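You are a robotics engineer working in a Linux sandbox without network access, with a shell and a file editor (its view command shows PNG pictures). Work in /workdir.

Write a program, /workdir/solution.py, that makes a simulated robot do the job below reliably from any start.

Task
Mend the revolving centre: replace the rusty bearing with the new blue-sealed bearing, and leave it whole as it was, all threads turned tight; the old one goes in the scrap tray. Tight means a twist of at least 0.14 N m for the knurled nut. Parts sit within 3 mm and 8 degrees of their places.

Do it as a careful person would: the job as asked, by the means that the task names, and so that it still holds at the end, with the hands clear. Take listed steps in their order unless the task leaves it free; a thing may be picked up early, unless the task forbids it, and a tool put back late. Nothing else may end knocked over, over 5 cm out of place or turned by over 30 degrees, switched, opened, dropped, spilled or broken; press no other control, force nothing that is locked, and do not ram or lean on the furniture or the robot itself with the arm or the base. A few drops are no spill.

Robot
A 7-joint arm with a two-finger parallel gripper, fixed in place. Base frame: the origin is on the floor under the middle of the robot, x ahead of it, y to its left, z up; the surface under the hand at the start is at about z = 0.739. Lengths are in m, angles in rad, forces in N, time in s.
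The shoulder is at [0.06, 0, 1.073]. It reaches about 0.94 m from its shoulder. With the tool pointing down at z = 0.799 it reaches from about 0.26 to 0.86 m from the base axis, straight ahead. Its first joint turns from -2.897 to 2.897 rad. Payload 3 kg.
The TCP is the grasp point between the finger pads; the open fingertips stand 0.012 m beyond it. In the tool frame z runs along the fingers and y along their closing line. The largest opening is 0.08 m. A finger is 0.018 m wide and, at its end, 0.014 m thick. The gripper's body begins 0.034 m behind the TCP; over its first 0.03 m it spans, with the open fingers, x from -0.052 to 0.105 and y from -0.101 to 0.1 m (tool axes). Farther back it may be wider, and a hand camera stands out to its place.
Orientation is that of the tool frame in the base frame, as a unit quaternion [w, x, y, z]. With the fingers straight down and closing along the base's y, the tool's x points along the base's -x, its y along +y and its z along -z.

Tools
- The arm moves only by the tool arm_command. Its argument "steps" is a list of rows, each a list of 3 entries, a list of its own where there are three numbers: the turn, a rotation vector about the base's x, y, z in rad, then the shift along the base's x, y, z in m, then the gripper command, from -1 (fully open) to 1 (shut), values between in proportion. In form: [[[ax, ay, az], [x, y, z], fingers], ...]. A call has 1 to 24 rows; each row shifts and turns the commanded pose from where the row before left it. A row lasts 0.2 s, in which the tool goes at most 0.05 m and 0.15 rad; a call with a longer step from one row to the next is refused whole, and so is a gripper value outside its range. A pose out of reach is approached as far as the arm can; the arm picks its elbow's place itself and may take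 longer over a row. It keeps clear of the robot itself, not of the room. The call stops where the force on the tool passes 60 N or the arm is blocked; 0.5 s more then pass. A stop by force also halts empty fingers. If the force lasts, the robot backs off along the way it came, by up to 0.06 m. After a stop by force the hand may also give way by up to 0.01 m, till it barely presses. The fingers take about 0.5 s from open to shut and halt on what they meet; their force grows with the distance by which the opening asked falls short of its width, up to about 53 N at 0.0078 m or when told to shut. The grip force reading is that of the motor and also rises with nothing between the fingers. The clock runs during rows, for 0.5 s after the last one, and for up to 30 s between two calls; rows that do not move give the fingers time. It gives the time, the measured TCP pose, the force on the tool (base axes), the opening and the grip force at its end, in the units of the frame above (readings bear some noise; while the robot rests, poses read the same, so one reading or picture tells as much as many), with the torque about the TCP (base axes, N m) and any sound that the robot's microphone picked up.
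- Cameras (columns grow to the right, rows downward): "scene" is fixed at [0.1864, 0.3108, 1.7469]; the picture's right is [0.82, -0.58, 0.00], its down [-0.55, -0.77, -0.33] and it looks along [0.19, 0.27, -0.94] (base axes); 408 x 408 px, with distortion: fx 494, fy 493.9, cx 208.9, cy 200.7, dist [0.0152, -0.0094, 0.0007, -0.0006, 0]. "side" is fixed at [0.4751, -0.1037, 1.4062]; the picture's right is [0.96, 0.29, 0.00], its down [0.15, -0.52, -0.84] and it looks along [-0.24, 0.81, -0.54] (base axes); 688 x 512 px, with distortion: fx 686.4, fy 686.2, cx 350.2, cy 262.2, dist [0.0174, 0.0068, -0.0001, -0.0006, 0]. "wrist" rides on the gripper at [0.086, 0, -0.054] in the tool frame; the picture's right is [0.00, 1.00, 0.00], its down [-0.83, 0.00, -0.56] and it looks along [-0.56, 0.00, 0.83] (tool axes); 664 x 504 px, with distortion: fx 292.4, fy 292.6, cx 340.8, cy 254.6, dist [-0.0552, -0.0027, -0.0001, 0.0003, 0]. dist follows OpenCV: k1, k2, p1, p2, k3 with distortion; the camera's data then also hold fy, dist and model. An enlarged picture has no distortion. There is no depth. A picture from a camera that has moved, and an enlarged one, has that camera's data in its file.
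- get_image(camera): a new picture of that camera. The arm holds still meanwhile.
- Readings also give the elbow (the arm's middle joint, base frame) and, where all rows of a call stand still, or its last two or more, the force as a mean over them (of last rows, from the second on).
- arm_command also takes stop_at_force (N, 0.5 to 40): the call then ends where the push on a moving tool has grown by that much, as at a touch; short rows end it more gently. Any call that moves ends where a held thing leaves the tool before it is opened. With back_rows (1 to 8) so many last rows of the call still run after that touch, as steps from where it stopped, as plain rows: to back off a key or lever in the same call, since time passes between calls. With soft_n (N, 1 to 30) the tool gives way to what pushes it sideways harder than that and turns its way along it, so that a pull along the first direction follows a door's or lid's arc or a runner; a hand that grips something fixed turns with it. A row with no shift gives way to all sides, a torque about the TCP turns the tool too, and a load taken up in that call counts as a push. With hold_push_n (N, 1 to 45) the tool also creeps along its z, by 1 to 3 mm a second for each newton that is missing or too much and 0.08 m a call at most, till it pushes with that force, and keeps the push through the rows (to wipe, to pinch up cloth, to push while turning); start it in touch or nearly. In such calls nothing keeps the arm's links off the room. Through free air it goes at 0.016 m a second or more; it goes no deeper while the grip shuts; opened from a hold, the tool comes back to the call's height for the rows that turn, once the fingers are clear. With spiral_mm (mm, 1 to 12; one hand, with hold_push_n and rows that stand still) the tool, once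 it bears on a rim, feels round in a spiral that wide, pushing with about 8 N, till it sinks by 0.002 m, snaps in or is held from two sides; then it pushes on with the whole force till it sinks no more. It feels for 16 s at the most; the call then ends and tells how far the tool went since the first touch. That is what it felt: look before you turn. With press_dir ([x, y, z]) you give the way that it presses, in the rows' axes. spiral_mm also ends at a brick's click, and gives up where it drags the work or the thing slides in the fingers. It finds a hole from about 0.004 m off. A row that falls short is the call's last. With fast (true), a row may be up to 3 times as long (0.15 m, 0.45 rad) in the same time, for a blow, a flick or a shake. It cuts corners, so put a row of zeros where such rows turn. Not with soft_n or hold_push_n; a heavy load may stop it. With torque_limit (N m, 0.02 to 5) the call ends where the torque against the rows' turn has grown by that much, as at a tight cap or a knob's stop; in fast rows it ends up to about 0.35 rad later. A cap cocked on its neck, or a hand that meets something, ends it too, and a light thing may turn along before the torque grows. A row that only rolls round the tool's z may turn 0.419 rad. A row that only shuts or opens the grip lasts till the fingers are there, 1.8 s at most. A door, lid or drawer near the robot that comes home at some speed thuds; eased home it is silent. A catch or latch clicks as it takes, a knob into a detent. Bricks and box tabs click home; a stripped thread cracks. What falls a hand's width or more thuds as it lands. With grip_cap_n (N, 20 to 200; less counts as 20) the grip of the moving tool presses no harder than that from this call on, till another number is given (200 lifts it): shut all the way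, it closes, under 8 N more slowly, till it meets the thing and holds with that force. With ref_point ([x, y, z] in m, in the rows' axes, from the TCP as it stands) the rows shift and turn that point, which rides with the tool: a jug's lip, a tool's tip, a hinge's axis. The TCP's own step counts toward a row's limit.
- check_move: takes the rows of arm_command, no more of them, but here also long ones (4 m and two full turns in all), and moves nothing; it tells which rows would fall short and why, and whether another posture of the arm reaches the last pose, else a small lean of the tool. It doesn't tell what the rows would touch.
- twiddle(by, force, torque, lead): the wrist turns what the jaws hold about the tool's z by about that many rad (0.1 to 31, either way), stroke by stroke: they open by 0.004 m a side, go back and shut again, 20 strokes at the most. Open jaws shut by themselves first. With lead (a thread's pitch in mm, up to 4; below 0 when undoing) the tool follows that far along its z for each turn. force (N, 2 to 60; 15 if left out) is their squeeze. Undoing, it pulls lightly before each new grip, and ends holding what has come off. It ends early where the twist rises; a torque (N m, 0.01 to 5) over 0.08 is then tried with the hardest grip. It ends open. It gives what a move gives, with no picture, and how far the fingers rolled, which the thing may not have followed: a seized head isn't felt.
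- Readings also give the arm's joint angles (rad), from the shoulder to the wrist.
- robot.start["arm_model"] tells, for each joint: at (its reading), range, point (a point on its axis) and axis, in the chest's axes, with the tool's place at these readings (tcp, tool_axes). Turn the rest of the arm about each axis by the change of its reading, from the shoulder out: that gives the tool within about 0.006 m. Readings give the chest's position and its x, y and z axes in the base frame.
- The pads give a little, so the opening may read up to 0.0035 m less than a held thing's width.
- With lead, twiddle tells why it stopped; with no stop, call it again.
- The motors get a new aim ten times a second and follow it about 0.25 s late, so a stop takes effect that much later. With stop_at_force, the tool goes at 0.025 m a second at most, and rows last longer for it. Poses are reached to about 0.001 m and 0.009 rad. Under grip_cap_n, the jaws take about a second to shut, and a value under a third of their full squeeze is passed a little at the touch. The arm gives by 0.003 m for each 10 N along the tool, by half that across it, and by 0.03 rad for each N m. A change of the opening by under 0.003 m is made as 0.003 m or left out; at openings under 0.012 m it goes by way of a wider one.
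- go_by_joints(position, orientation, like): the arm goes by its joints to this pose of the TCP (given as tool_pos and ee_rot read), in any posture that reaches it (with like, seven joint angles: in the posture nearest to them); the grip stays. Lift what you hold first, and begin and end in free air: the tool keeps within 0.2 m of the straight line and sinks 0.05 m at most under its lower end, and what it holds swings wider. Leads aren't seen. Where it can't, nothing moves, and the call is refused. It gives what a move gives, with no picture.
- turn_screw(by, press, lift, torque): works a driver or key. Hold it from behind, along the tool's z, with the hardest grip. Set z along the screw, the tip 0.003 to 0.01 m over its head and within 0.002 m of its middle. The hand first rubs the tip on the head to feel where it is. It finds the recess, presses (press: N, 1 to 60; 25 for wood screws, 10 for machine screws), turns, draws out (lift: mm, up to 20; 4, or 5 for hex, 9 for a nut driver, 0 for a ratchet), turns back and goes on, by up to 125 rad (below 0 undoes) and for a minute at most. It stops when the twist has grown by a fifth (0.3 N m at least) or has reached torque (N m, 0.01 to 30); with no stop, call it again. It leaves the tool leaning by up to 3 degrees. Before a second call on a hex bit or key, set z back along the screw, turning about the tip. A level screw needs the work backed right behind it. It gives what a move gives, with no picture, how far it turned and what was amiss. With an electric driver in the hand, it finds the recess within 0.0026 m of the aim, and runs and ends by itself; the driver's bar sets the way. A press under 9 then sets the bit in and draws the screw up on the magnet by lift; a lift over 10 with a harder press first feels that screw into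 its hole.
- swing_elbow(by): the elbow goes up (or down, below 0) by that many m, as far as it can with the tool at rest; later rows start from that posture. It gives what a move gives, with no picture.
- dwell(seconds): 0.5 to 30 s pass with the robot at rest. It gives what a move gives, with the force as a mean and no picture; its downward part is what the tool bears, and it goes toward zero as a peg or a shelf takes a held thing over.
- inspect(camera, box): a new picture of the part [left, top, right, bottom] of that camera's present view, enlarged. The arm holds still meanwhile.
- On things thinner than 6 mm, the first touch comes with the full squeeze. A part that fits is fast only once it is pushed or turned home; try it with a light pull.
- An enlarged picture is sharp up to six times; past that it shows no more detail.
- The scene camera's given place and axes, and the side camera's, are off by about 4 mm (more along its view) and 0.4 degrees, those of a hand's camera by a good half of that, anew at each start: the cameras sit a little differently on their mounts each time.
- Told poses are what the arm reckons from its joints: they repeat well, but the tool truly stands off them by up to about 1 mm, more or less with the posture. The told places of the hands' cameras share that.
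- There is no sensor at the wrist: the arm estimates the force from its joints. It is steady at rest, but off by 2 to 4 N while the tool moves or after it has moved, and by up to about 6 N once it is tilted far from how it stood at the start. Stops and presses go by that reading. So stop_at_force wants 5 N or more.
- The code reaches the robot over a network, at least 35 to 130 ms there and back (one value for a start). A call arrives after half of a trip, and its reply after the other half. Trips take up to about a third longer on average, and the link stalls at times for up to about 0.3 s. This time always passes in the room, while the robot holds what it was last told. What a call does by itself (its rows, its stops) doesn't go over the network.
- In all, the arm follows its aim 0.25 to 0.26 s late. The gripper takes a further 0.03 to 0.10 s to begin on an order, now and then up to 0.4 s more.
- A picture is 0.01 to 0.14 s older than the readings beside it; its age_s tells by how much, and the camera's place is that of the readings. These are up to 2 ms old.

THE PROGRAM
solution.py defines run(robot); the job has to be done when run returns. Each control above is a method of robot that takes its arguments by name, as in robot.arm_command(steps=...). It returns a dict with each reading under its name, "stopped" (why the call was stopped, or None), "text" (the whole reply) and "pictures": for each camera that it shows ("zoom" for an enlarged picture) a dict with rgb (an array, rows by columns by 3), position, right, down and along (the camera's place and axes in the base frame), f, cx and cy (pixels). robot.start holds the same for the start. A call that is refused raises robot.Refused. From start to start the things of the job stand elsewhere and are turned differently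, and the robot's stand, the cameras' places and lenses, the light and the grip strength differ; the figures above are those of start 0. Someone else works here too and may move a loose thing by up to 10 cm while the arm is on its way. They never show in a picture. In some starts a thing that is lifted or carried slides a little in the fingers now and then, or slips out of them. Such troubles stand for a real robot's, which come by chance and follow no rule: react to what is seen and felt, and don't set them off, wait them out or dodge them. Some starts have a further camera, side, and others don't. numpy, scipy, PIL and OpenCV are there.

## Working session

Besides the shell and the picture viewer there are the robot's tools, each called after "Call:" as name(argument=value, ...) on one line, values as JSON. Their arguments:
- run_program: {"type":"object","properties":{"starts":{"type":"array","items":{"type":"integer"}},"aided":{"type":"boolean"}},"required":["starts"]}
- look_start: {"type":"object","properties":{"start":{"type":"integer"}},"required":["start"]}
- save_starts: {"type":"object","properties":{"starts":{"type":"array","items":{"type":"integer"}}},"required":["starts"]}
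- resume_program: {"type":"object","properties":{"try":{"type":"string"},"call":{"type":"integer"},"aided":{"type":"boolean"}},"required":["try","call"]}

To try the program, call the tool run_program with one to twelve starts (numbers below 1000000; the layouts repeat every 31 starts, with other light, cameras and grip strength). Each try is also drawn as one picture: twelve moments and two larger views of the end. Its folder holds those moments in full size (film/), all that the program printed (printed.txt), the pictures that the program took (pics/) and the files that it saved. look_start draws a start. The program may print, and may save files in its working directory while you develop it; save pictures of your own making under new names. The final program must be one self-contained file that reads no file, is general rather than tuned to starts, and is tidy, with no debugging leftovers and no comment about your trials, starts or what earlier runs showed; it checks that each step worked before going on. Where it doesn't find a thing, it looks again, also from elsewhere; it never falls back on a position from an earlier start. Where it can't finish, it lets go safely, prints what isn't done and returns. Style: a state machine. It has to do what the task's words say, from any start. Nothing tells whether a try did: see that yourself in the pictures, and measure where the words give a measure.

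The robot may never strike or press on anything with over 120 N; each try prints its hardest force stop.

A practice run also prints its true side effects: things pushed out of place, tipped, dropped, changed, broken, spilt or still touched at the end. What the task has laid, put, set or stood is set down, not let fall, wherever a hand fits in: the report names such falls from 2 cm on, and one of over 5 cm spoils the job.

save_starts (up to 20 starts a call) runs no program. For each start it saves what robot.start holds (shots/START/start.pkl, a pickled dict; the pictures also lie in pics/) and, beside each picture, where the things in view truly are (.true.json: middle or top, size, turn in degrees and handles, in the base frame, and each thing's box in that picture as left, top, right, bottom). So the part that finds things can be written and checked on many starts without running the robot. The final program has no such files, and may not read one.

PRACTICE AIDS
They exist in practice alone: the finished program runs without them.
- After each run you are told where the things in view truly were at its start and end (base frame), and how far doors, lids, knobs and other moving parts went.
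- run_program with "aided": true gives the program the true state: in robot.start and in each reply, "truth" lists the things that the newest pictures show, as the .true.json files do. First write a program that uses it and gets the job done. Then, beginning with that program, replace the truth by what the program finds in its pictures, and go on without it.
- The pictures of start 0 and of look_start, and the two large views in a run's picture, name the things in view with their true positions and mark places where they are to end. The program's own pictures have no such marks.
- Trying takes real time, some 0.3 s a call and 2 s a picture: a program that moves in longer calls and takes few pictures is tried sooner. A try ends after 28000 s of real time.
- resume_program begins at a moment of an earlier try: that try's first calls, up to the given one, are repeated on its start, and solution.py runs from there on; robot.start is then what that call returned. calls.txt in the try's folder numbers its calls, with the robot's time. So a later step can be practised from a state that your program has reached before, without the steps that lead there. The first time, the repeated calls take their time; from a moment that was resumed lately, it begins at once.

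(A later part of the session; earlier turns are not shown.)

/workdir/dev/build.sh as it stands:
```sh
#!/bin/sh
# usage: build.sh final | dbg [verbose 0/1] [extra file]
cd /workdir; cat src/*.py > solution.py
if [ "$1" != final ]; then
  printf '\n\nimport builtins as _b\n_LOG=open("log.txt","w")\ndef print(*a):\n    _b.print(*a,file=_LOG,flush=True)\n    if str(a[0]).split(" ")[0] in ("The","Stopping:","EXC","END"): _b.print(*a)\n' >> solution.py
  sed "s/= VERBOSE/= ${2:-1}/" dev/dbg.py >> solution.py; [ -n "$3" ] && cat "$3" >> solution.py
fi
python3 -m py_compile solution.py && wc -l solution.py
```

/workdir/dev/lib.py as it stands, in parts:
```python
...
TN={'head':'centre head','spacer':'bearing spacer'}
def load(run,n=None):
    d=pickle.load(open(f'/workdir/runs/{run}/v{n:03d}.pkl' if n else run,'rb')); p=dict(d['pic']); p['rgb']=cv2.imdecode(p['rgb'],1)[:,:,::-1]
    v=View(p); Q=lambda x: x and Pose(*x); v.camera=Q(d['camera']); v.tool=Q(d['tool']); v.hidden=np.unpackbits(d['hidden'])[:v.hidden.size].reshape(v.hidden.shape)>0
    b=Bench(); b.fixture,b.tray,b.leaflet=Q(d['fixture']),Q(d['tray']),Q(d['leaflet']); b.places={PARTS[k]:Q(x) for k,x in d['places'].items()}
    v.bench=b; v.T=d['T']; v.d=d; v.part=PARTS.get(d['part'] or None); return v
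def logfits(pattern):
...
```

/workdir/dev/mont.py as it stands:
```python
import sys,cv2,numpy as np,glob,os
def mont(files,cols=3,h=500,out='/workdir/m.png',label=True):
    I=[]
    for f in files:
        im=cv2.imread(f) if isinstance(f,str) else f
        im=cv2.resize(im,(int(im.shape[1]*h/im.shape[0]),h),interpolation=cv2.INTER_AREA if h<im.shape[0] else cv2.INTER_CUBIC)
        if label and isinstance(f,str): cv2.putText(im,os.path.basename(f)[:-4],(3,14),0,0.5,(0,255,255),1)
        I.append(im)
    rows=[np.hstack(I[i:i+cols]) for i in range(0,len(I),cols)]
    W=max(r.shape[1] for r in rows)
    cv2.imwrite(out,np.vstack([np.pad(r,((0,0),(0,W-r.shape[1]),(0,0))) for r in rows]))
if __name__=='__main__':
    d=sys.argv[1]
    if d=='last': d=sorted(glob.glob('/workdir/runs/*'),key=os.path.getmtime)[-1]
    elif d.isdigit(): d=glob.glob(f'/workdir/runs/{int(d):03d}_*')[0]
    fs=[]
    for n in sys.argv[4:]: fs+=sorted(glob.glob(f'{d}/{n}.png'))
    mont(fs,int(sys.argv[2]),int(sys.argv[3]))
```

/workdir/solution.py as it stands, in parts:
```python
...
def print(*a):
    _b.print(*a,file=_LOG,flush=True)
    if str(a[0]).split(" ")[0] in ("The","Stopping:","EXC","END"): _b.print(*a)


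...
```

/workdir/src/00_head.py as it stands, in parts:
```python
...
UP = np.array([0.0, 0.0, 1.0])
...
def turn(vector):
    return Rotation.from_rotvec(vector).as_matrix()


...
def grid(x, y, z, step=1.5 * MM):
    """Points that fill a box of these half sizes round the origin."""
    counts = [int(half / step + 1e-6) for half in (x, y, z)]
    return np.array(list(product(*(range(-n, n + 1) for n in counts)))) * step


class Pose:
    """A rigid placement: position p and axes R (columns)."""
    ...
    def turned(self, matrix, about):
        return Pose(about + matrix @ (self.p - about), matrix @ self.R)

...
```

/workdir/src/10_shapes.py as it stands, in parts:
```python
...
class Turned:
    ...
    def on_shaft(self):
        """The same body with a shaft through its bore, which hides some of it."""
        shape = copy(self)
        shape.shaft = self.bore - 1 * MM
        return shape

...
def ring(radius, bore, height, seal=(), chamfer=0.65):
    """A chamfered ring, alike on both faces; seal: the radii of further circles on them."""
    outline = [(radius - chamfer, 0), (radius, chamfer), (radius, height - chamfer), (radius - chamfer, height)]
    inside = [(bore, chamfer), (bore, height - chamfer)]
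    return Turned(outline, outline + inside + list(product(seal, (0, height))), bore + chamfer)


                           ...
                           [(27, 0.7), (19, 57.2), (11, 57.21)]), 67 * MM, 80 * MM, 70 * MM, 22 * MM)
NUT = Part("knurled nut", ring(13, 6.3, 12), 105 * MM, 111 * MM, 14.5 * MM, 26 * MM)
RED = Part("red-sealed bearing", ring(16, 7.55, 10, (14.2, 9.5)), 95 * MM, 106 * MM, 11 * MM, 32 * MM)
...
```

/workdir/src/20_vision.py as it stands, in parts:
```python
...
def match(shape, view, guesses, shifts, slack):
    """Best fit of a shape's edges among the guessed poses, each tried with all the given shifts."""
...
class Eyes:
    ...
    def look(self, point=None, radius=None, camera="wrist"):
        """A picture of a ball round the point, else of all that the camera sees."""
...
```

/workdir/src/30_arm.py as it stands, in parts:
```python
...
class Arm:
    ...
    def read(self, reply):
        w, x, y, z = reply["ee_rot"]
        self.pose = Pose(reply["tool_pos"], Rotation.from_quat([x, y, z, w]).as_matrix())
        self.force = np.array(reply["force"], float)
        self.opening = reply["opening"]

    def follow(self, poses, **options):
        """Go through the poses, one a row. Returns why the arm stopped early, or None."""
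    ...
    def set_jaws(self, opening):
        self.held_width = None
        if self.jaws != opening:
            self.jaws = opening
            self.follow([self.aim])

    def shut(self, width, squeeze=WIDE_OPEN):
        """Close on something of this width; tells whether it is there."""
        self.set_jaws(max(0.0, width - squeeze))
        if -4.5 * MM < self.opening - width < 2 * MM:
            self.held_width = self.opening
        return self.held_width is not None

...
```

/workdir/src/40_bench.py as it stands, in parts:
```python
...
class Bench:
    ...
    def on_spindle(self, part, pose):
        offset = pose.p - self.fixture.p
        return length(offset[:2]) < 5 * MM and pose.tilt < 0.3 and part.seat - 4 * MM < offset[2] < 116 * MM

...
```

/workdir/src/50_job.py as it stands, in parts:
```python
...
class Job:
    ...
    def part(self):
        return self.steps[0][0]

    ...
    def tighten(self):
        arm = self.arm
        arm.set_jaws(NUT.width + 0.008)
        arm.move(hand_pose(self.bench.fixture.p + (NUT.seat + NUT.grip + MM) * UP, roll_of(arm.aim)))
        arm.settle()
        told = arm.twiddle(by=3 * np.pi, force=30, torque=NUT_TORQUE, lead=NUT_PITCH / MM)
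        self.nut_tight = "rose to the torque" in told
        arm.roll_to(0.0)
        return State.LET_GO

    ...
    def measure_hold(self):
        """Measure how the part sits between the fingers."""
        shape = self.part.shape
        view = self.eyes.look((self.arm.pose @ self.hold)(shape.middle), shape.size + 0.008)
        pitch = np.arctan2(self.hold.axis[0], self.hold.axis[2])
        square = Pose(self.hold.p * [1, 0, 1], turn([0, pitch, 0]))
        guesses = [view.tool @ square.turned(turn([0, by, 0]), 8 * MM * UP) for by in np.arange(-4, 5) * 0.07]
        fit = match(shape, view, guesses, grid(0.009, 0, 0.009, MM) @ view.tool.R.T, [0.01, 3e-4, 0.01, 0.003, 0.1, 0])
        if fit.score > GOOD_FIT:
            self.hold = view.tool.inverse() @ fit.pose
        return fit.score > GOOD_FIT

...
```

View /workdir/m.png

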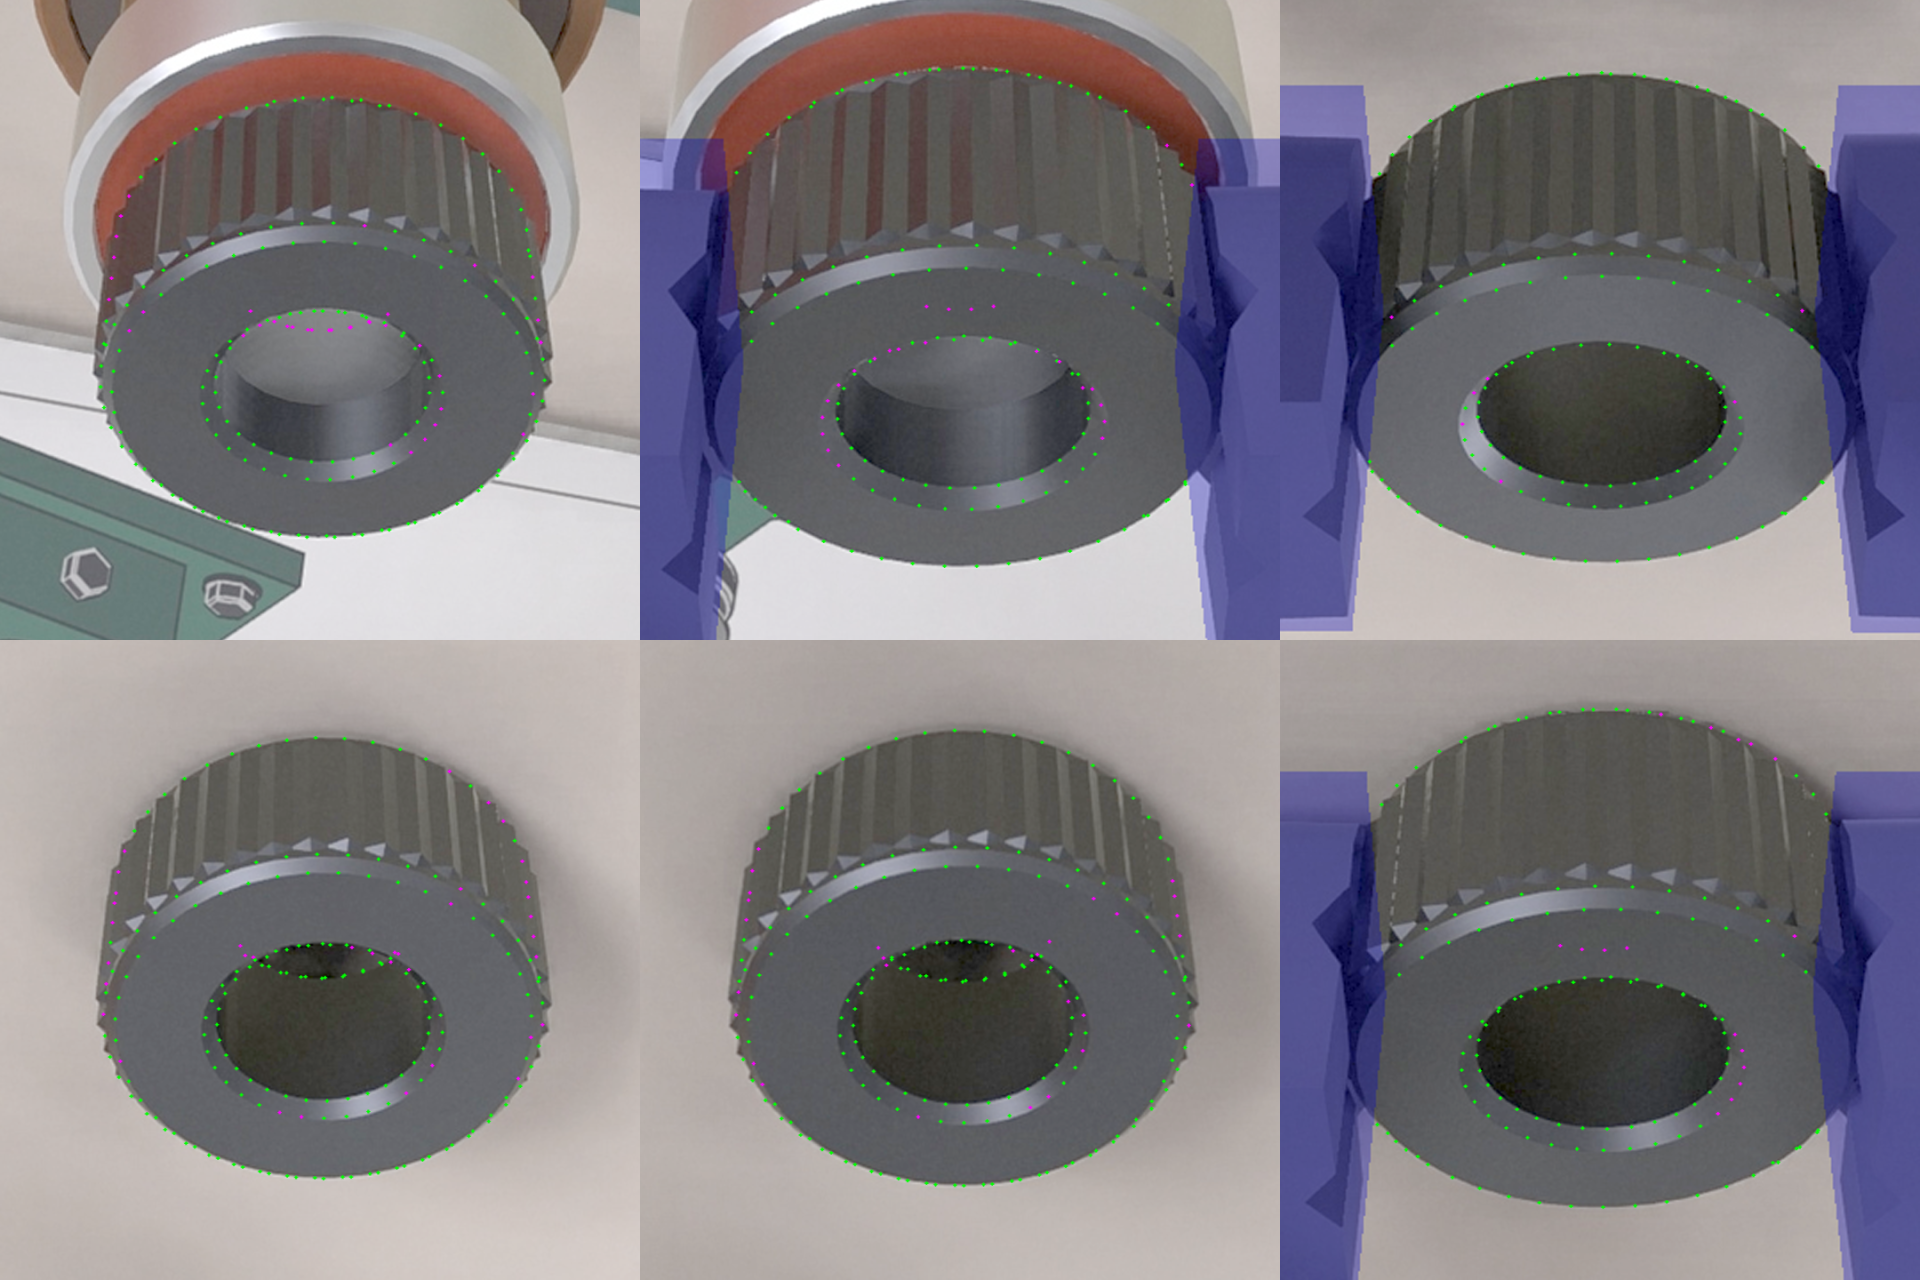

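```bash
cd /workdir && cat > /tmp/n2.py <<'E'
import sys; sys.path.insert(0,'dev')
from lib import *
E={}
alt={'knurled nut':ring(12.65,6.05,12,(6.75,),0.7)}
for f in logfits('021*'):
    if f['fn'] in('measure','measure_hold') and f['score']>.5:
        v=load(f['run'],f['n']); P=v.part; t=v.T[TN.get(P.name,P.name)]; sh=alt.get(P.name,P.shape)
        p=Pose(np.array(t['centre'])-sh.middle)
        on=v.bench.on_spindle(P,p); key=(P.name,f['fn']+('S' if on else 'T'))
        p=Pose(p.p,v.tool.R@turn([0,np.pi,0])); 
        r=match(sh.on_shaft() if on else sh,v,[p],grid(.003,.003,.003,.001),[.01,.01,.01,.01,.01,0])
        E.setdefault(key,[]).append(np.r_[(r.pose.p-p.p)@v.tool.R*1e3,r.score,f['score']])
for k,e in sorted(E.items()): print('  ',k,len(e),np.mean(e,0),np.std(e,0)[:3],np.min(e,0)[3:])
E
python3 /tmp/n2.py; for r in runs/021*; do echo $r; grep -v '^ ' $r/log.txt | awk '{printf "%s:%s ", $1,substr($5,1,3)}' | sed 's/LOCATE:... //g; s/LET_GO:... //g'; echo; done; grep -h "col v" runs/021*/log.txt | grep -v fixture
```

```text
   ('blue-sealed bearing', 'measureS') 6 [-0.09  0.14 -0.62  0.88  0.88] [0.6  0.71 0.54] [0.86 0.84]
   ('blue-sealed bearing', 'measureT') 7 [ 0.08  0.02 -0.52  0.91  0.91] [0.34 0.55 0.46] [0.88 0.89]
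   ('blue-sealed bearing', 'measure_holdT') 14 [-0.   -0.08 -0.64  0.89  0.9 ] [0.37 0.8  0.6 ] [0.83 0.85]
   ('head', 'measureS') 12 [-0.03 -0.09 -0.44  0.83  0.85] [0.67 0.6  0.51] [0.74 0.76]
   ('head', 'measureT') 12 [ 0.19  0.36 -0.29  0.85  0.86] [0.59 0.68 0.49] [0.72 0.73]
   ('head', 'measure_holdS') 6 [-0.05 -0.   -0.49  0.85  0.87] [0.57 0.44 0.66] [0.81 0.86]
   ('head', 'measure_holdT') 18 [-0.13  0.03 -0.38  0.82  0.83] [0.45 0.58 0.63] [0.69 0.69]
   ('knurled nut', 'measureS') 31 [-0.15  0.03 -0.74  0.78  0.8 ] [0.46 0.55 0.58] [0.71 0.73]
   ('knurled nut', 'measureT') 12 [-0.12  0.17 -0.51  0.79  0.83] [0.5  0.54 0.67] [0.72 0.79]
   ('knurled nut', 'measure_holdS') 7 [-0.23 -0.22 -0.95  0.85  0.93] [0.43 0.7  0.51] [0.82 0.9 ]
   ('knurled nut', 'measure_holdT') 18 [-0.02  0.03 -0.62  0.86  0.93] [0.62 0.7  0.51] [0.79 0.88]
   ('red-sealed bearing', 'measureS') 12 [-0.01  0.08 -0.61  0.88  0.88] [0.47 0.6  0.64] [0.83 0.84]
   ('red-sealed bearing', 'measureT') 12 [-0.04  0.22 -0.57  0.88  0.89] [0.4  0.68 0.56] [0.83 0.86]
   ('red-sealed bearing', 'measure_holdS') 6 [ 0.28  0.08 -1.03  0.93  0.77] [0.37 0.35 0.66] [0.91 0.76]
   ('red-sealed bearing', 'measure_holdT') 18 [ 0.24  0.11 -0.7   0.9   0.9 ] [0.3  0.64 0.46] [0.87 0.87]
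   ('rusty bearing', 'measureS') 21 [ 0.41  0.07 -0.51  0.84  0.84] [0.43 0.34 0.57] [0.79 0.81]
   ('rusty bearing', 'measureT') 6 [ 0.02  0.18 -0.5   0.88  0.89] [0.59 0.94 0.68] [0.86 0.87]
   ('rusty bearing', 'measure_holdS') 21 [ 0.27  0.05 -0.32  0.8   0.59] [0.34 0.31 0.46] [0.77 0.56]
   ('rusty bearing', 'measure_holdT') 6 [-0.13  0.1  -0.6   0.87  0.87] [0.22 0.56 0.7 ] [0.83 0.83]
   ('spacer', 'measureS') 12 [ 0.11 -0.01 -0.87  0.92  0.92] [0.49 0.57 0.58] [0.87 0.86]
   ('spacer', 'measureT') 12 [ 0.21 -0.01 -0.53  0.92  0.93] [0.41 0.42 0.66] [0.89 0.9 ]
   ('spacer', 'measure_holdS') 6 [ 0.13  0.08 -0.92  0.94  0.79] [0.49 0.52 0.67] [0.93 0.77]
   ('spacer', 'measure_holdT') 18 [ 0.09  0.22 -0.68  0.9   0.9 ] [0.36 0.51 0.53] [0.85 0.85]
runs/021_start1
SURVEY:hea GRIP:hea PULL_OFF:hea SET_DOWN:hea GRIP:knu UNSCREW:knu PULL_OFF:knu SET_DOWN:knu GRIP:red PULL_OFF:red SET_DOWN:red GRIP:spa PULL_OFF:spa SET_DOWN:spa GRIP:rus PULL_OFF:rus SET_DOWN:rus GRIP:blu OFFER_UP:blu PRESS_HOME:blu GRIP:spa OFFER_UP:spa PRESS_HOME:spa GRIP:red OFFER_UP:red PRESS_HOME:red GRIP:knu OFFER_UP:knu RUN_DOWN:knu TIGHTEN:knu TIGHTEN:knu SEARCH:hea GRIP:hea OFFER_UP:hea PRESS_HOME:hea WITHDRAW:[] The:men END:fix 
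runs/021_start10
SURVEY:hea GRIP:hea PULL_OFF:hea SET_DOWN:hea GRIP:knu UNSCREW:knu PULL_OFF:knu SET_DOWN:knu GRIP:red PULL_OFF:red SET_DOWN:red GRIP:spa PULL_OFF:spa SET_DOWN:spa GRIP:rus GRIP:rus GRIP:rus GRIP:rus GRIP:rus GRIP:rus GRIP:rus PULL_OFF:rus SET_DOWN:rus GRIP:blu OFFER_UP:blu PRESS_HOME:blu SEARCH:spa GRIP:spa OFFER_UP:spa PRESS_HOME:spa GRIP:red OFFER_UP:red PRESS_HOME:red GRIP:knu OFFER_UP:knu RUN_DOWN:knu TIGHTEN:knu TIGHTEN:knu GRIP:hea OFFER_UP:hea PRESS_HOME:hea WITHDRAW:[] The:men END:fix 
runs/021_start12
SURVEY:hea GRIP:hea PULL_OFF:hea SET_DOWN:hea GRIP:knu UNSCREW:knu PULL_OFF:knu SET_DOWN:knu GRIP:red PULL_OFF:red SET_DOWN:red GRIP:spa PULL_OFF:spa SET_DOWN:spa GRIP:rus PULL_OFF:rus SET_DOWN:rus GRIP:blu OFFER_UP:blu PRESS_HOME:blu GRIP:spa OFFER_UP:spa PRESS_HOME:spa GRIP:red OFFER_UP:red PRESS_HOME:red GRIP:knu OFFER_UP:knu RUN_DOWN:knu TIGHTEN:knu TIGHTEN:knu GRIP:hea OFFER_UP:hea PRESS_HOME:hea WITHDRAW:[] The:men END:fix 
runs/021_start14
SURVEY:hea GRIP:hea PULL_OFF:hea SET_DOWN:hea GRIP:knu UNSCREW:knu PULL_OFF:knu SET_DOWN:knu GRIP:red PULL_OFF:red SET_DOWN:red GRIP:spa PULL_OFF:spa SET_DOWN:spa GRIP:rus PULL_OFF:rus SET_DOWN:rus GRIP:blu OFFER_UP:blu PRESS_HOME:blu GRIP:spa OFFER_UP:spa PRESS_HOME:spa GRIP:red OFFER_UP:red PRESS_HOME:red GRIP:knu OFFER_UP:knu RUN_DOWN:knu TIGHTEN:knu TIGHTEN:knu GRIP:hea OFFER_UP:hea PRESS_HOME:hea WITHDRAW:[] The:men END:fix 
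runs/021_start4
SURVEY:hea GRIP:hea PULL_OFF:hea SET_DOWN:hea GRIP:knu UNSCREW:knu GRIP:knu UNSCREW:knu PULL_OFF:knu SET_DOWN:knu GRIP:red PULL_OFF:red SET_DOWN:red GRIP:spa PULL_OFF:spa SET_DOWN:spa GRIP:rus PULL_OFF:rus SET_DOWN:rus SEARCH:blu GRIP:blu SET_DOWN:blu GRIP:blu OFFER_UP:blu PRESS_HOME:blu GRIP:spa OFFER_UP:spa PRESS_HOME:spa GRIP:red OFFER_UP:red PRESS_HOME:red GRIP:knu OFFER_UP:knu RUN_DOWN:knu TIGHTEN:knu TIGHTEN:knu GRIP:hea OFFER_UP:hea PRESS_HOME:hea WITHDRAW:[] The:men END:fix 
runs/021_start7
SURVEY:hea GRIP:hea PULL_OFF:hea SET_DOWN:hea GRIP:knu UNSCREW:knu PULL_OFF:knu SET_DOWN:knu GRIP:red PULL_OFF:red SET_DOWN:red GRIP:spa PULL_OFF:spa SET_DOWN:spa GRIP:rus GRIP:rus GRIP:rus GRIP:rus GRIP:rus GRIP:rus GRIP:rus GRIP:rus GRIP:rus GRIP:rus PULL_OFF:rus SET_DOWN:rus GRIP:blu OFFER_UP:blu PRESS_HOME:blu GRIP:spa OFFER_UP:spa PRESS_HOME:spa GRIP:red OFFER_UP:red PRESS_HOME:red GRIP:knu OFFER_UP:knu RUN_DOWN:knu TIGHTEN:knu TIGHTEN:knu GRIP:hea OFFER_UP:hea PRESS_HOME:hea WITHDRAW:[] The:men END:fix 
   col v2 find_tray 0.98 (array([590.9, 463.7, 743.4]), 21) ([0.588, 0.463, 0.761], 20.0)
   col v2 find_leaflet 0.66 (array([743.2, 621.5, 743.4]), -53) ([0.739, 0.627, 0.876], -52.0)
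   col v24 find_tray 0.87 (array([584. , 459.2, 744. ]), -160) ([0.588, 0.463, 0.761], 20.0)
   col v27 find_tray 0.84 (array([566.9, 466.4, 744. ]), 110) ([0.588, 0.463, 0.761], 20.0)
   col v48 find_tray 0.92 (array([590.2, 463.1, 744. ]), 19) ([0.588, 0.463, 0.761], 20.0)
   col v2 find_tray 0.97 (array([564.9, 509.3, 730.5]), 102) ([0.562, 0.508, 0.749], 102.0)
   col v2 find_leaflet 0.93 (array([114.6, 605.9, 730.5]), -77) None
   col v37 find_tray 0.87 (array([561.4, 503. , 732.1]), 102) ([0.562, 0.508, 0.749], 102.0)
   col v40 find_tray 0.94 (array([560.7, 503.4, 732.1]), 102) ([0.562, 0.508, 0.749], 102.0)
   col v46 find_tray 0.91 (array([564.7, 505.8, 732.1]), 102) ([0.562, 0.508, 0.749], 102.0)
   col v2 find_tray 0.94 (array([521.9, 624.7, 736.1]), 145) ([0.52, 0.622, 0.754], -35.0)
   col v2 find_leaflet 0.79 (array([675.8, 332.4, 736.1]), 59) None
   col v25 find_tray 0.89 (array([522.6, 618.4, 737.9]), 145) ([0.52, 0.622, 0.754], -35.0)
   col v28 find_tray 0.95 (array([516.5, 624.5, 737.9]), -36) ([0.52, 0.622, 0.754], -35.0)
   col v2 find_tray 0.97 (array([654.5, 317.2, 750.3]), 121) ([0.651, 0.315, 0.767], -59.0)
   col v2 find_leaflet 0.54 (array([707.9, 724.5, 750.3]), -60) None
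   col v5 find_leaflet 0.59 (array([1008.4, 1089.4,  750.3]), 169) None
   col v24 find_tray 0.88 (array([651.7, 311.5, 750.8]), 121) ([0.651, 0.315, 0.767], -59.0)
   col v27 find_tray 0.94 (array([648.4, 319.4, 750.8]), 121) ([0.651, 0.315, 0.767], -59.0)
   col v2 find_tray 0.95 (array([639.2, 475. , 751.1]), 128) ([0.631, 0.474, 0.767], -54.0)
   col v2 find_leaflet 0.67 (array([579.6, 837. , 751.1]), -75) None
   col v26 find_tray 0.88 (array([632.1, 474.7, 751.6]), 126) ([0.631, 0.474, 0.767], -54.0)
   col v29 find_tray 0.94 (array([634.7, 470.8, 751.6]), 125) ([0.631, 0.474, 0.767], -54.0)
   col v31 find_tray 0.89 (array([637.3, 475.3, 751.6]), 127) ([0.631, 0.474, 0.767], -54.0)
   col v39 find_tray 0.85 (array([640.8, 473.3, 751.6]), 127) ([0.631, 0.474, 0.767], -54.0)
   col v2 find_tray 0.99 (array([477.4, 322.4, 745.3]), -17) ([0.482, 0.325, 0.763], -16.0)
   col v2 find_leaflet 0.78 (array([718.5, -83.3, 745.3]), 21) None
   col v42 find_tray 0.86 (array([477. , 325. , 746.2]), 164) ([0.482, 0.325, 0.763], -16.0)
   col v45 find_tray 0.94 (array([477. , 323.8, 746.2]), 163) ([0.482, 0.325, 0.763], -16.0)
```

```bash
cd /workdir && python3 - <<'E'
def sub(p,a,b):
    s=open(p).read(); assert s.count(a)==1,(p,a,s.count(a)); open(p,'w').write(s.replace(a,b))
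sub('src/10_shapes.py','ring(13, 6.3, 12)','ring(12.65, 6.05, 12, [6.75], 0.7)')
sub('src/50_job.py','''        shape = self.part.shape
        view = self.eyes.look((self.arm.pose @ self.hold)(shape.middle), shape.size + 0.008)
''','''        shape, held = self.part.shape, self.arm.pose @ self.hold
        if self.bench.on_spindle(self.part, held):
            shape = shape.on_shaft()
        view = self.eyes.look(held(shape.middle), shape.size + 0.008)
''')
sub('src/30_arm.py','''        self.opening = reply["opening"]
''','''        self.twist = reply["torque"][2]
        self.opening = reply["opening"]
''')
sub('src/50_job.py','''        self.nut_tight = "rose to the torque" in told
''','''        if arm.shut(NUT.width):
            arm.follow([arm.aim.turned(turn(-0.015 * k * UP), arm.aim.p) for k in range(1, 13)], torque_limit=0.4)
            loaded = arm.twist
            arm.set_jaws(NUT.width + 0.008)
            self.nut_tight = loaded - arm.twist > 0.2
            print(f"The nut holds a twist of {loaded - arm.twist:.2f} N m.", "rose to the torque" in told)
''')
E
cat > dev/sub.py <<'E'
def sub(p,a,b):
    import glob
    p=glob.glob(f'/workdir/src/{p}*')[0]
    s=open(p).read(); assert s.count(a)==1,(p,a,s.count(a)); open(p,'w').write(s.replace(a,b))
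def cut(p,a,z,b):
    """replace from a up to (not including) z"""
    import glob
    p=glob.glob(f'/workdir/src/{p}*')[0]
    s=open(p).read(); assert s.count(a)==1,(p,a,s.count(a)); i=s.index(a); j=s.index(z,i+1) if z else len(s); open(p,'w').write(s[:i]+b+s[j:])
E
cat > dev/seq.sh <<'E'
#!/bin/sh
for r in /workdir/runs/$1*; do printf "%s: " $(basename $r); grep -v '^ ' $r/log.txt | awk '/slipped/{printf "<<SLIP>> "; next} /^[A-Z_]+ t=/{printf "%s:%s ", $1,substr($5,1,3)}' | sed 's/LOCATE:... //g; s/LET_GO:... //g; s/SURVEY:hea //; s/GRIP:\(...\) PULL_OFF:... SET_DOWN:... /-\1 /g; s/GRIP:knu UNSCREW:knu PULL_OFF:knu SET_DOWN:knu/-knu/; s/GRIP:\(...\) OFFER_UP:... PRESS_HOME:... /+\1 /g; s/GRIP:knu OFFER_UP:knu RUN_DOWN:knu TIGHTEN:knu/+knu/; s/END:.*//; s/WITHDRAW:.*/OK/'; echo; done
E
chmod +x dev/seq.sh; dev/build.sh dbg 1
```

```text
1319 solution.py
```

Call:
run_program(starts=[0,9,11,3,13,2,6,8,26,5,16,22], aided=true)

```text
start 0: the program ran to its end; ended at 841 s after 505 calls; force stops 0; side effects: none; picture: runs/022_start0/film.png
truly, at the start (base frame, m): blue-sealed bearing middle [0.473, 0.544, 0.745], turned 137.0 degrees; centre head middle [0.395, 0.627, 0.846], turned -53.0 degrees; scrap top [0.328, 0.523, 0.745], turned -44.0 degrees
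truly, at the end (base frame, m): blue-sealed bearing middle [0.395, 0.628, 0.812], turned 111.0 degrees; bearing spacer middle [0.395, 0.628, 0.826], turned -21.0 degrees; red-sealed bearing middle [0.395, 0.628, 0.839], turned -25.0 degrees; centre head middle [0.255, 0.688, 0.779], turned -10.0 degrees; knurled nut middle [0.395, 0.627, 0.85], turned -136.0 degrees; rusty bearing middle [0.331, 0.525, 0.751], turned -21.0 degrees; scrap top [0.328, 0.523, 0.745], turned -44.0 degrees; scrap tray middle [0.328, 0.523, 0.756], turned -44.0 degrees
The head slipped out of the fingers.
The nut holds a twist of -0.04 N m. True
The nut holds a twist of -0.03 N m. True
The nut holds a twist of 0.00 N m. True
The nut holds a twist of -0.01 N m. True
The nut holds a twist of -0.02 N m. True
The nut holds a twist of -0.02 N m. True
The nut holds a twist of 0.00 N m. True
The nut holds a twist of 0.00 N m. True
The nut holds a twist of 0.00 N m. True
The nut holds a twist of -0.01 N m. True
The nut holds a twist of -0.11 N m. True
The nut holds a twist of 0.00 N m. True
The nut holds a twist of 0.05 N m. True
The nut holds a twist of -0.01 N m. True
Stopping: too many tries with the knurled nut
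END t=841 left 2 fixture [394.5 628.3 740.4]

start 9: the program ran to its end; ended at 841 s after 526 calls; force stops 0; side effects: none; picture: runs/022_start9/film.png
truly, at the start (base frame, m): blue-sealed bearing middle [0.483, 0.502, 0.751], turned -134.0 degrees; centre head middle [0.452, 0.606, 0.852], turned -54.0 degrees; scrap top [0.553, 0.366, 0.751], turned 155.0 degrees
truly, at the end (base frame, m): blue-sealed bearing middle [0.452, 0.606, 0.818], turned -148.0 degrees; centre head middle [0.452, 0.606, 0.853], turned -23.0 degrees; rusty bearing middle [0.557, 0.364, 0.757], turned -75.0 degrees; scrap top [0.553, 0.366, 0.751], turned 155.0 degrees; scrap tray middle [0.553, 0.366, 0.762], turned 155.0 degrees; centre leaflet middle [0.671, 0.649, 0.878], turned -57.0 degrees
The nut holds a twist of -0.02 N m. True
The nut holds a twist of -0.02 N m. True
The nut holds a twist of -0.04 N m. True
The nut holds a twist of -0.01 N m. True
The nut holds a twist of 0.03 N m. True
The nut holds a twist of 0.00 N m. True
The nut holds a twist of 0.02 N m. True
The nut holds a twist of -0.04 N m. True
The nut holds a twist of -0.01 N m. True
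The nut holds a twist of 0.03 N m. True
The nut holds a twist of -0.05 N m. True
The nut holds a twist of -0.01 N m. True
The nut holds a twist of 0.26 N m. True
The revolving centre is mended.
END t=841 left 0 fixture [452.1 605.9 745.3]

start 11: the program ran to its end; ended at 597 s after 396 calls; force stops 0; side effects: none; picture: runs/022_start11/film.png
truly, at the start (base frame, m): blue-sealed bearing middle [0.499, 0.538, 0.749], turned 89.0 degrees; centre head middle [0.417, 0.608, 0.85], turned -53.0 degrees; scrap top [0.631, 0.394, 0.749], turned -53.0 degrees
truly, at the end (base frame, m): blue-sealed bearing middle [0.417, 0.609, 0.816], turned 82.0 degrees; centre head middle [0.417, 0.609, 0.85], turned -55.0 degrees; rusty bearing middle [0.637, 0.397, 0.755], turned -46.0 degrees; scrap top [0.631, 0.394, 0.749], turned -53.0 degrees; scrap tray middle [0.631, 0.394, 0.76], turned -53.0 degrees
The head slipped out of the fingers.
The nut holds a twist of -0.03 N m. True
The nut holds a twist of 0.00 N m. True
The nut holds a twist of 0.22 N m. True
The revolving centre is mended.
END t=597 left 0 fixture [417.  608.5 743. ]

start 3: the program ran to its end; ended at 608 s after 412 calls; force stops 0; side effects: none; picture: runs/022_start3/film.png
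truly, at the start (base frame, m): blue-sealed bearing middle [0.393, -0.476, 0.74], turned -43.0 degrees; centre head middle [0.625, -0.358, 0.842], turned -140.0 degrees; scrap top [0.458, -0.332, 0.74], turned -103.0 degrees
truly, at the end (base frame, m): blue-sealed bearing middle [0.625, -0.359, 0.807], turned -20.0 degrees; centre head middle [0.625, -0.358, 0.842], turned -106.0 degrees; rusty bearing middle [0.457, -0.329, 0.746], turned -116.0 degrees; scrap top [0.458, -0.332, 0.74], turned -103.0 degrees; scrap tray middle [0.458, -0.332, 0.752], turned -103.0 degrees
The nut holds a twist of 0.20 N m. True
The nut holds a twist of -0.01 N m. True
The nut holds a twist of 0.09 N m. True
The nut holds a twist of 0.20 N m. True
The nut holds a twist of -0.02 N m. True
The nut holds a twist of 0.24 N m. True
The revolving centre is mended.
END t=608 left 0 fixture [ 625.3 -358.2  735.4]

start 13: the program ran to its end; ended at 6 s after 5 calls; force stops 0; side effects: none; picture: runs/022_start13/film.png
truly, at the start (base frame, m): blue-sealed bearing middle [0.215, 0.596, 0.742], turned 13.0 degrees; centre head middle [0.054, 0.706, 0.843], turned -8.0 degrees; scrap top [0.357, 0.706, 0.742], turned -8.0 degrees
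truly, at the end (base frame, m): blue-sealed bearing middle [0.215, 0.596, 0.742], turned 13.0 degrees; centre head middle [0.054, 0.706, 0.843], turned -8.0 degrees; scrap top [0.357, 0.706, 0.742], turned -8.0 degrees
Stopping: the arm was stopped on its way: the arm fell short
Stopping: the arm was stopped on its way: the arm fell short
END t=6 left 10 fixture None

start 2: the program ran to its end; ended at 226 s after 162 calls; force stops 0; side effects: none; picture: runs/022_start2/film.png
truly, at the start (base frame, m): blue-sealed bearing middle [0.499, 0.701, 0.745], turned -61.0 degrees; centre head middle [0.486, 0.581, 0.847], turned -56.0 degrees; scrap top [0.688, 0.356, 0.745], turned -56.0 degrees
truly, at the end (base frame, m): thrust washer middle [0.486, 0.581, 0.804], turned -56.0 degrees; blue-sealed bearing middle [0.499, 0.701, 0.745], turned -61.0 degrees; bearing spacer middle [0.366, 0.482, 0.747], turned -21.0 degrees; red-sealed bearing middle [0.445, 0.441, 0.744], turned -29.0 degrees; centre head middle [0.346, 0.642, 0.78], turned -12.0 degrees; knurled nut middle [0.526, 0.441, 0.745], turned 56.0 degrees; rusty bearing middle [0.694, 0.356, 0.751], turned -49.0 degrees; scrap top [0.688, 0.356, 0.745], turned -56.0 degrees; scrap tray middle [0.688, 0.356, 0.757], turned -56.0 degrees
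Stopping: the arm was stopped on its way: the arm fell short
END t=226 left 5 fixture [485.8 580.6 739.8]

start 6: the program ran to its end; ended at 906 s after 514 calls; force stops 0; side effects: none; picture: runs/022_start6/film.png
truly, at the start (base frame, m): blue-sealed bearing middle [0.507, 0.679, 0.745], turned 47.0 degrees; centre head middle [0.367, 0.689, 0.846], turned -49.0 degrees; scrap top [0.309, 0.554, 0.745], turned -118.0 degrees
truly, at the end (base frame, m): blue-sealed bearing middle [0.367, 0.689, 0.812], turned 87.0 degrees; bearing spacer middle [0.366, 0.689, 0.826], turned -16.0 degrees; red-sealed bearing middle [0.367, 0.689, 0.839], turned -18.0 degrees; centre head middle [0.207, 0.688, 0.779], turned -37.0 degrees; knurled nut middle [0.367, 0.689, 0.85], turned 72.0 degrees; rusty bearing middle [0.306, 0.557, 0.751], turned -2.0 degrees; scrap top [0.309, 0.554, 0.745], turned -118.0 degrees; scrap tray middle [0.309, 0.554, 0.756], turned -118.0 degrees
The nut holds a twist of 0.04 N m. True
The nut holds a twist of 0.04 N m. True
The nut holds a twist of -0.03 N m. True
The nut holds a twist of -0.06 N m. True
The nut holds a twist of -0.06 N m. True
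The nut holds a twist of -0.07 N m. True
The nut holds a twist of -0.07 N m. True
The nut holds a twist of -0.14 N m. True
The nut holds a twist of -0.02 N m. True
The nut holds a twist of -0.03 N m. True
The nut holds a twist of -0.07 N m. True
The nut holds a twist of -0.07 N m. True
The nut holds a twist of -0.01 N m. True
The nut holds a twist of -0.03 N m. True
Stopping: too many tries with the knurled nut
END t=906 left 2 fixture [366.1 688.5 738.6]

start 8: the program ran to its end; ended at 755 s after 467 calls; force stops 0; side effects: none; picture: runs/022_start8/film.png
truly, at the start (base frame, m): blue-sealed bearing middle [0.424, 0.691, 0.739], turned -31.0 degrees; centre head middle [0.335, 0.677, 0.841], turned -32.0 degrees; scrap top [0.609, 0.55, 0.739], turned -32.0 degrees
truly, at the end (base frame, m): blue-sealed bearing middle [0.335, 0.678, 0.806], turned 17.0 degrees; bearing spacer middle [0.334, 0.677, 0.82], turned -32.0 degrees; red-sealed bearing middle [0.335, 0.678, 0.833], turned -2.0 degrees; centre head middle [0.395, 0.538, 0.774], turned -10.0 degrees; knurled nut middle [0.335, 0.677, 0.845], turned 31.0 degrees; rusty bearing middle [0.616, 0.552, 0.745], turned -24.0 degrees; scrap top [0.609, 0.551, 0.739], turned -32.0 degrees; scrap tray middle [0.609, 0.551, 0.751], turned -32.0 degrees
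The nut holds a twist of 0.04 N m. True
The nut holds a twist of 0.01 N m. True
The nut holds a twist of 0.01 N m. True
The nut holds a twist of -0.02 N m. True
The nut holds a twist of 0.03 N m. True
The nut holds a twist of 0.00 N m. True
The nut holds a twist of 0.03 N m. True
The nut holds a twist of 0.02 N m. True
The nut holds a twist of -0.02 N m. True
The nut holds a twist of -0.05 N m. True
The nut holds a twist of 0.04 N m. True
The nut holds a twist of 0.04 N m. True
The nut holds a twist of 0.04 N m. True
The nut holds a twist of 0.02 N m. True
Stopping: too many tries with the knurled nut
END t=755 left 2 fixture [334.4 677.3 733.1]

start 26: the program ran to its end; ended at 268 s after 177 calls; force stops 0; side effects: none; picture: runs/022_start26/film.png
truly, at the start (base frame, m): blue-sealed bearing middle [0.348, 0.759, 0.741], turned 49.0 degrees; centre head middle [0.155, 0.794, 0.842], turned -34.0 degrees; scrap top [0.425, 0.657, 0.741], turned -34.0 degrees
truly, at the end (base frame, m): thrust washer middle [0.155, 0.794, 0.799], turned -33.0 degrees; blue-sealed bearing middle [0.424, 0.787, 0.741], turned 36.0 degrees; bearing spacer middle [-0.025, 0.654, 0.743], turned 11.0 degrees; red-sealed bearing middle [0.055, 0.653, 0.74], turned -27.0 degrees; centre head middle [0.217, 0.653, 0.775], turned -9.0 degrees; knurled nut middle [0.015, 0.733, 0.741], turned 87.0 degrees; rusty bearing middle [0.432, 0.661, 0.747], turned -25.0 degrees; scrap top [0.425, 0.657, 0.741], turned -34.0 degrees; scrap tray middle [0.425, 0.657, 0.752], turned -34.0 degrees
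Stopping: the arm was stopped on its way: the arm fell short
END t=268 left 5 fixture [155.1 793.3 736. ]

start 5: the program ran to its end; ended at 803 s after 498 calls; force stops 0; side effects: none; picture: runs/022_start5/film.png
truly, at the start (base frame, m): blue-sealed bearing middle [0.36, 0.683, 0.743], turned -170.0 degrees; centre head middle [0.234, 0.767, 0.845], turned -40.0 degrees; scrap top [0.489, 0.605, 0.743], turned -40.0 degrees
truly, at the end (base frame, m): blue-sealed bearing middle [0.234, 0.767, 0.81], turned -158.0 degrees; bearing spacer middle [0.234, 0.767, 0.824], turned -38.0 degrees; red-sealed bearing middle [0.234, 0.767, 0.837], turned -9.0 degrees; centre head middle [0.094, 0.707, 0.778], turned -30.0 degrees; knurled nut middle [0.234, 0.767, 0.849], turned 38.0 degrees; rusty bearing middle [0.496, 0.608, 0.749], turned -62.0 degrees; scrap top [0.489, 0.605, 0.743], turned -40.0 degrees; scrap tray middle [0.489, 0.605, 0.755], turned -40.0 degrees
The nut holds a twist of 0.03 N m. True
The nut holds a twist of -0.14 N m. True
The nut holds a twist of 0.02 N m. True
The nut holds a twist of -0.01 N m. True
The nut holds a twist of 0.00 N m. True
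The nut holds a twist of 0.03 N m. True
The nut holds a twist of -0.02 N m. True
The nut holds a twist of 0.00 N m. True
The nut holds a twist of -0.07 N m. True
The nut holds a twist of 0.01 N m. True
The nut holds a twist of 0.04 N m. True
The nut holds a twist of 0.02 N m. True
The nut holds a twist of -0.05 N m. True
The nut holds a twist of -0.02 N m. True
Stopping: too many tries with the knurled nut
END t=803 left 2 fixture [234.2 766.8 737.4]

start 16: the program ran to its end; ended at 863 s after 545 calls; force stops 0; side effects: none; picture: runs/022_start16/film.png
truly, at the start (base frame, m): blue-sealed bearing middle [0.717, -0.011, 0.752], turned 106.0 degrees; centre head middle [0.725, 0.174, 0.853], turned -102.0 degrees; scrap top [0.702, -0.128, 0.752], turned -102.0 degrees
truly, at the end (base frame, m): blue-sealed bearing middle [0.726, 0.174, 0.819], turned 119.0 degrees; bearing spacer middle [0.725, 0.174, 0.833], turned -69.0 degrees; red-sealed bearing middle [0.725, 0.174, 0.846], turned -40.0 degrees; centre head middle [0.667, 0.314, 0.786], turned -62.0 degrees; knurled nut middle [0.725, 0.174, 0.857], turned -59.0 degrees; rusty bearing middle [0.705, -0.13, 0.758], turned -96.0 degrees; scrap top [0.702, -0.128, 0.752], turned -102.0 degrees; scrap tray middle [0.702, -0.128, 0.763], turned -102.0 degrees; centre leaflet middle [0.948, 0.005, 0.878], turned -98.0 degrees
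The nut holds a twist of 0.05 N m. True
The nut holds a twist of -0.01 N m. True
The nut holds a twist of 0.00 N m. True
The nut holds a twist of -0.02 N m. True
The nut holds a twist of 0.05 N m. True
The nut holds a twist of -0.02 N m. True
The nut holds a twist of 0.00 N m. True
The nut holds a twist of 0.05 N m. True
The nut holds a twist of 0.01 N m. True
The nut holds a twist of 0.03 N m. True
The nut holds a twist of -0.03 N m. True
The nut holds a twist of 0.02 N m. True
The nut holds a twist of 0.01 N m. True
The nut holds a twist of 0.05 N m. True
Stopping: too many tries with the knurled nut
END t=863 left 2 fixture [725.  175.1 746.4]

start 22: the program ran to its end; ended at 248 s after 181 calls; force stops 0; side effects: none; picture: runs/022_start22/film.png
truly, at the start (base frame, m): blue-sealed bearing middle [0.556, 0.32, 0.75], turned -159.0 degrees; centre head middle [0.587, 0.49, 0.851], turned -78.0 degrees; scrap top [0.664, 0.322, 0.75], turned -81.0 degrees
truly, at the end (base frame, m): thrust washer middle [0.587, 0.49, 0.808], turned -77.0 degrees; blue-sealed bearing middle [0.556, 0.32, 0.75], turned -159.0 degrees; bearing spacer middle [0.489, 0.611, 0.752], turned -66.0 degrees; red-sealed bearing middle [0.448, 0.451, 0.749], turned -72.0 degrees; centre head middle [0.406, 0.292, 0.784], turned -82.0 degrees; knurled nut middle [0.448, 0.53, 0.75], turned 170.0 degrees; rusty bearing middle [0.588, 0.49, 0.842], turned -47.0 degrees; scrap top [0.664, 0.322, 0.75], turned -81.0 degrees; scrap tray middle [0.664, 0.322, 0.761], turned -81.0 degrees; centre leaflet middle [0.842, 0.43, 0.877], turned -84.0 degrees
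The head slipped out of the fingers.
Stopping: there is no room to set the rusty bearing down
END t=248 left 6 fixture [586.7 490.3 743.4]
```

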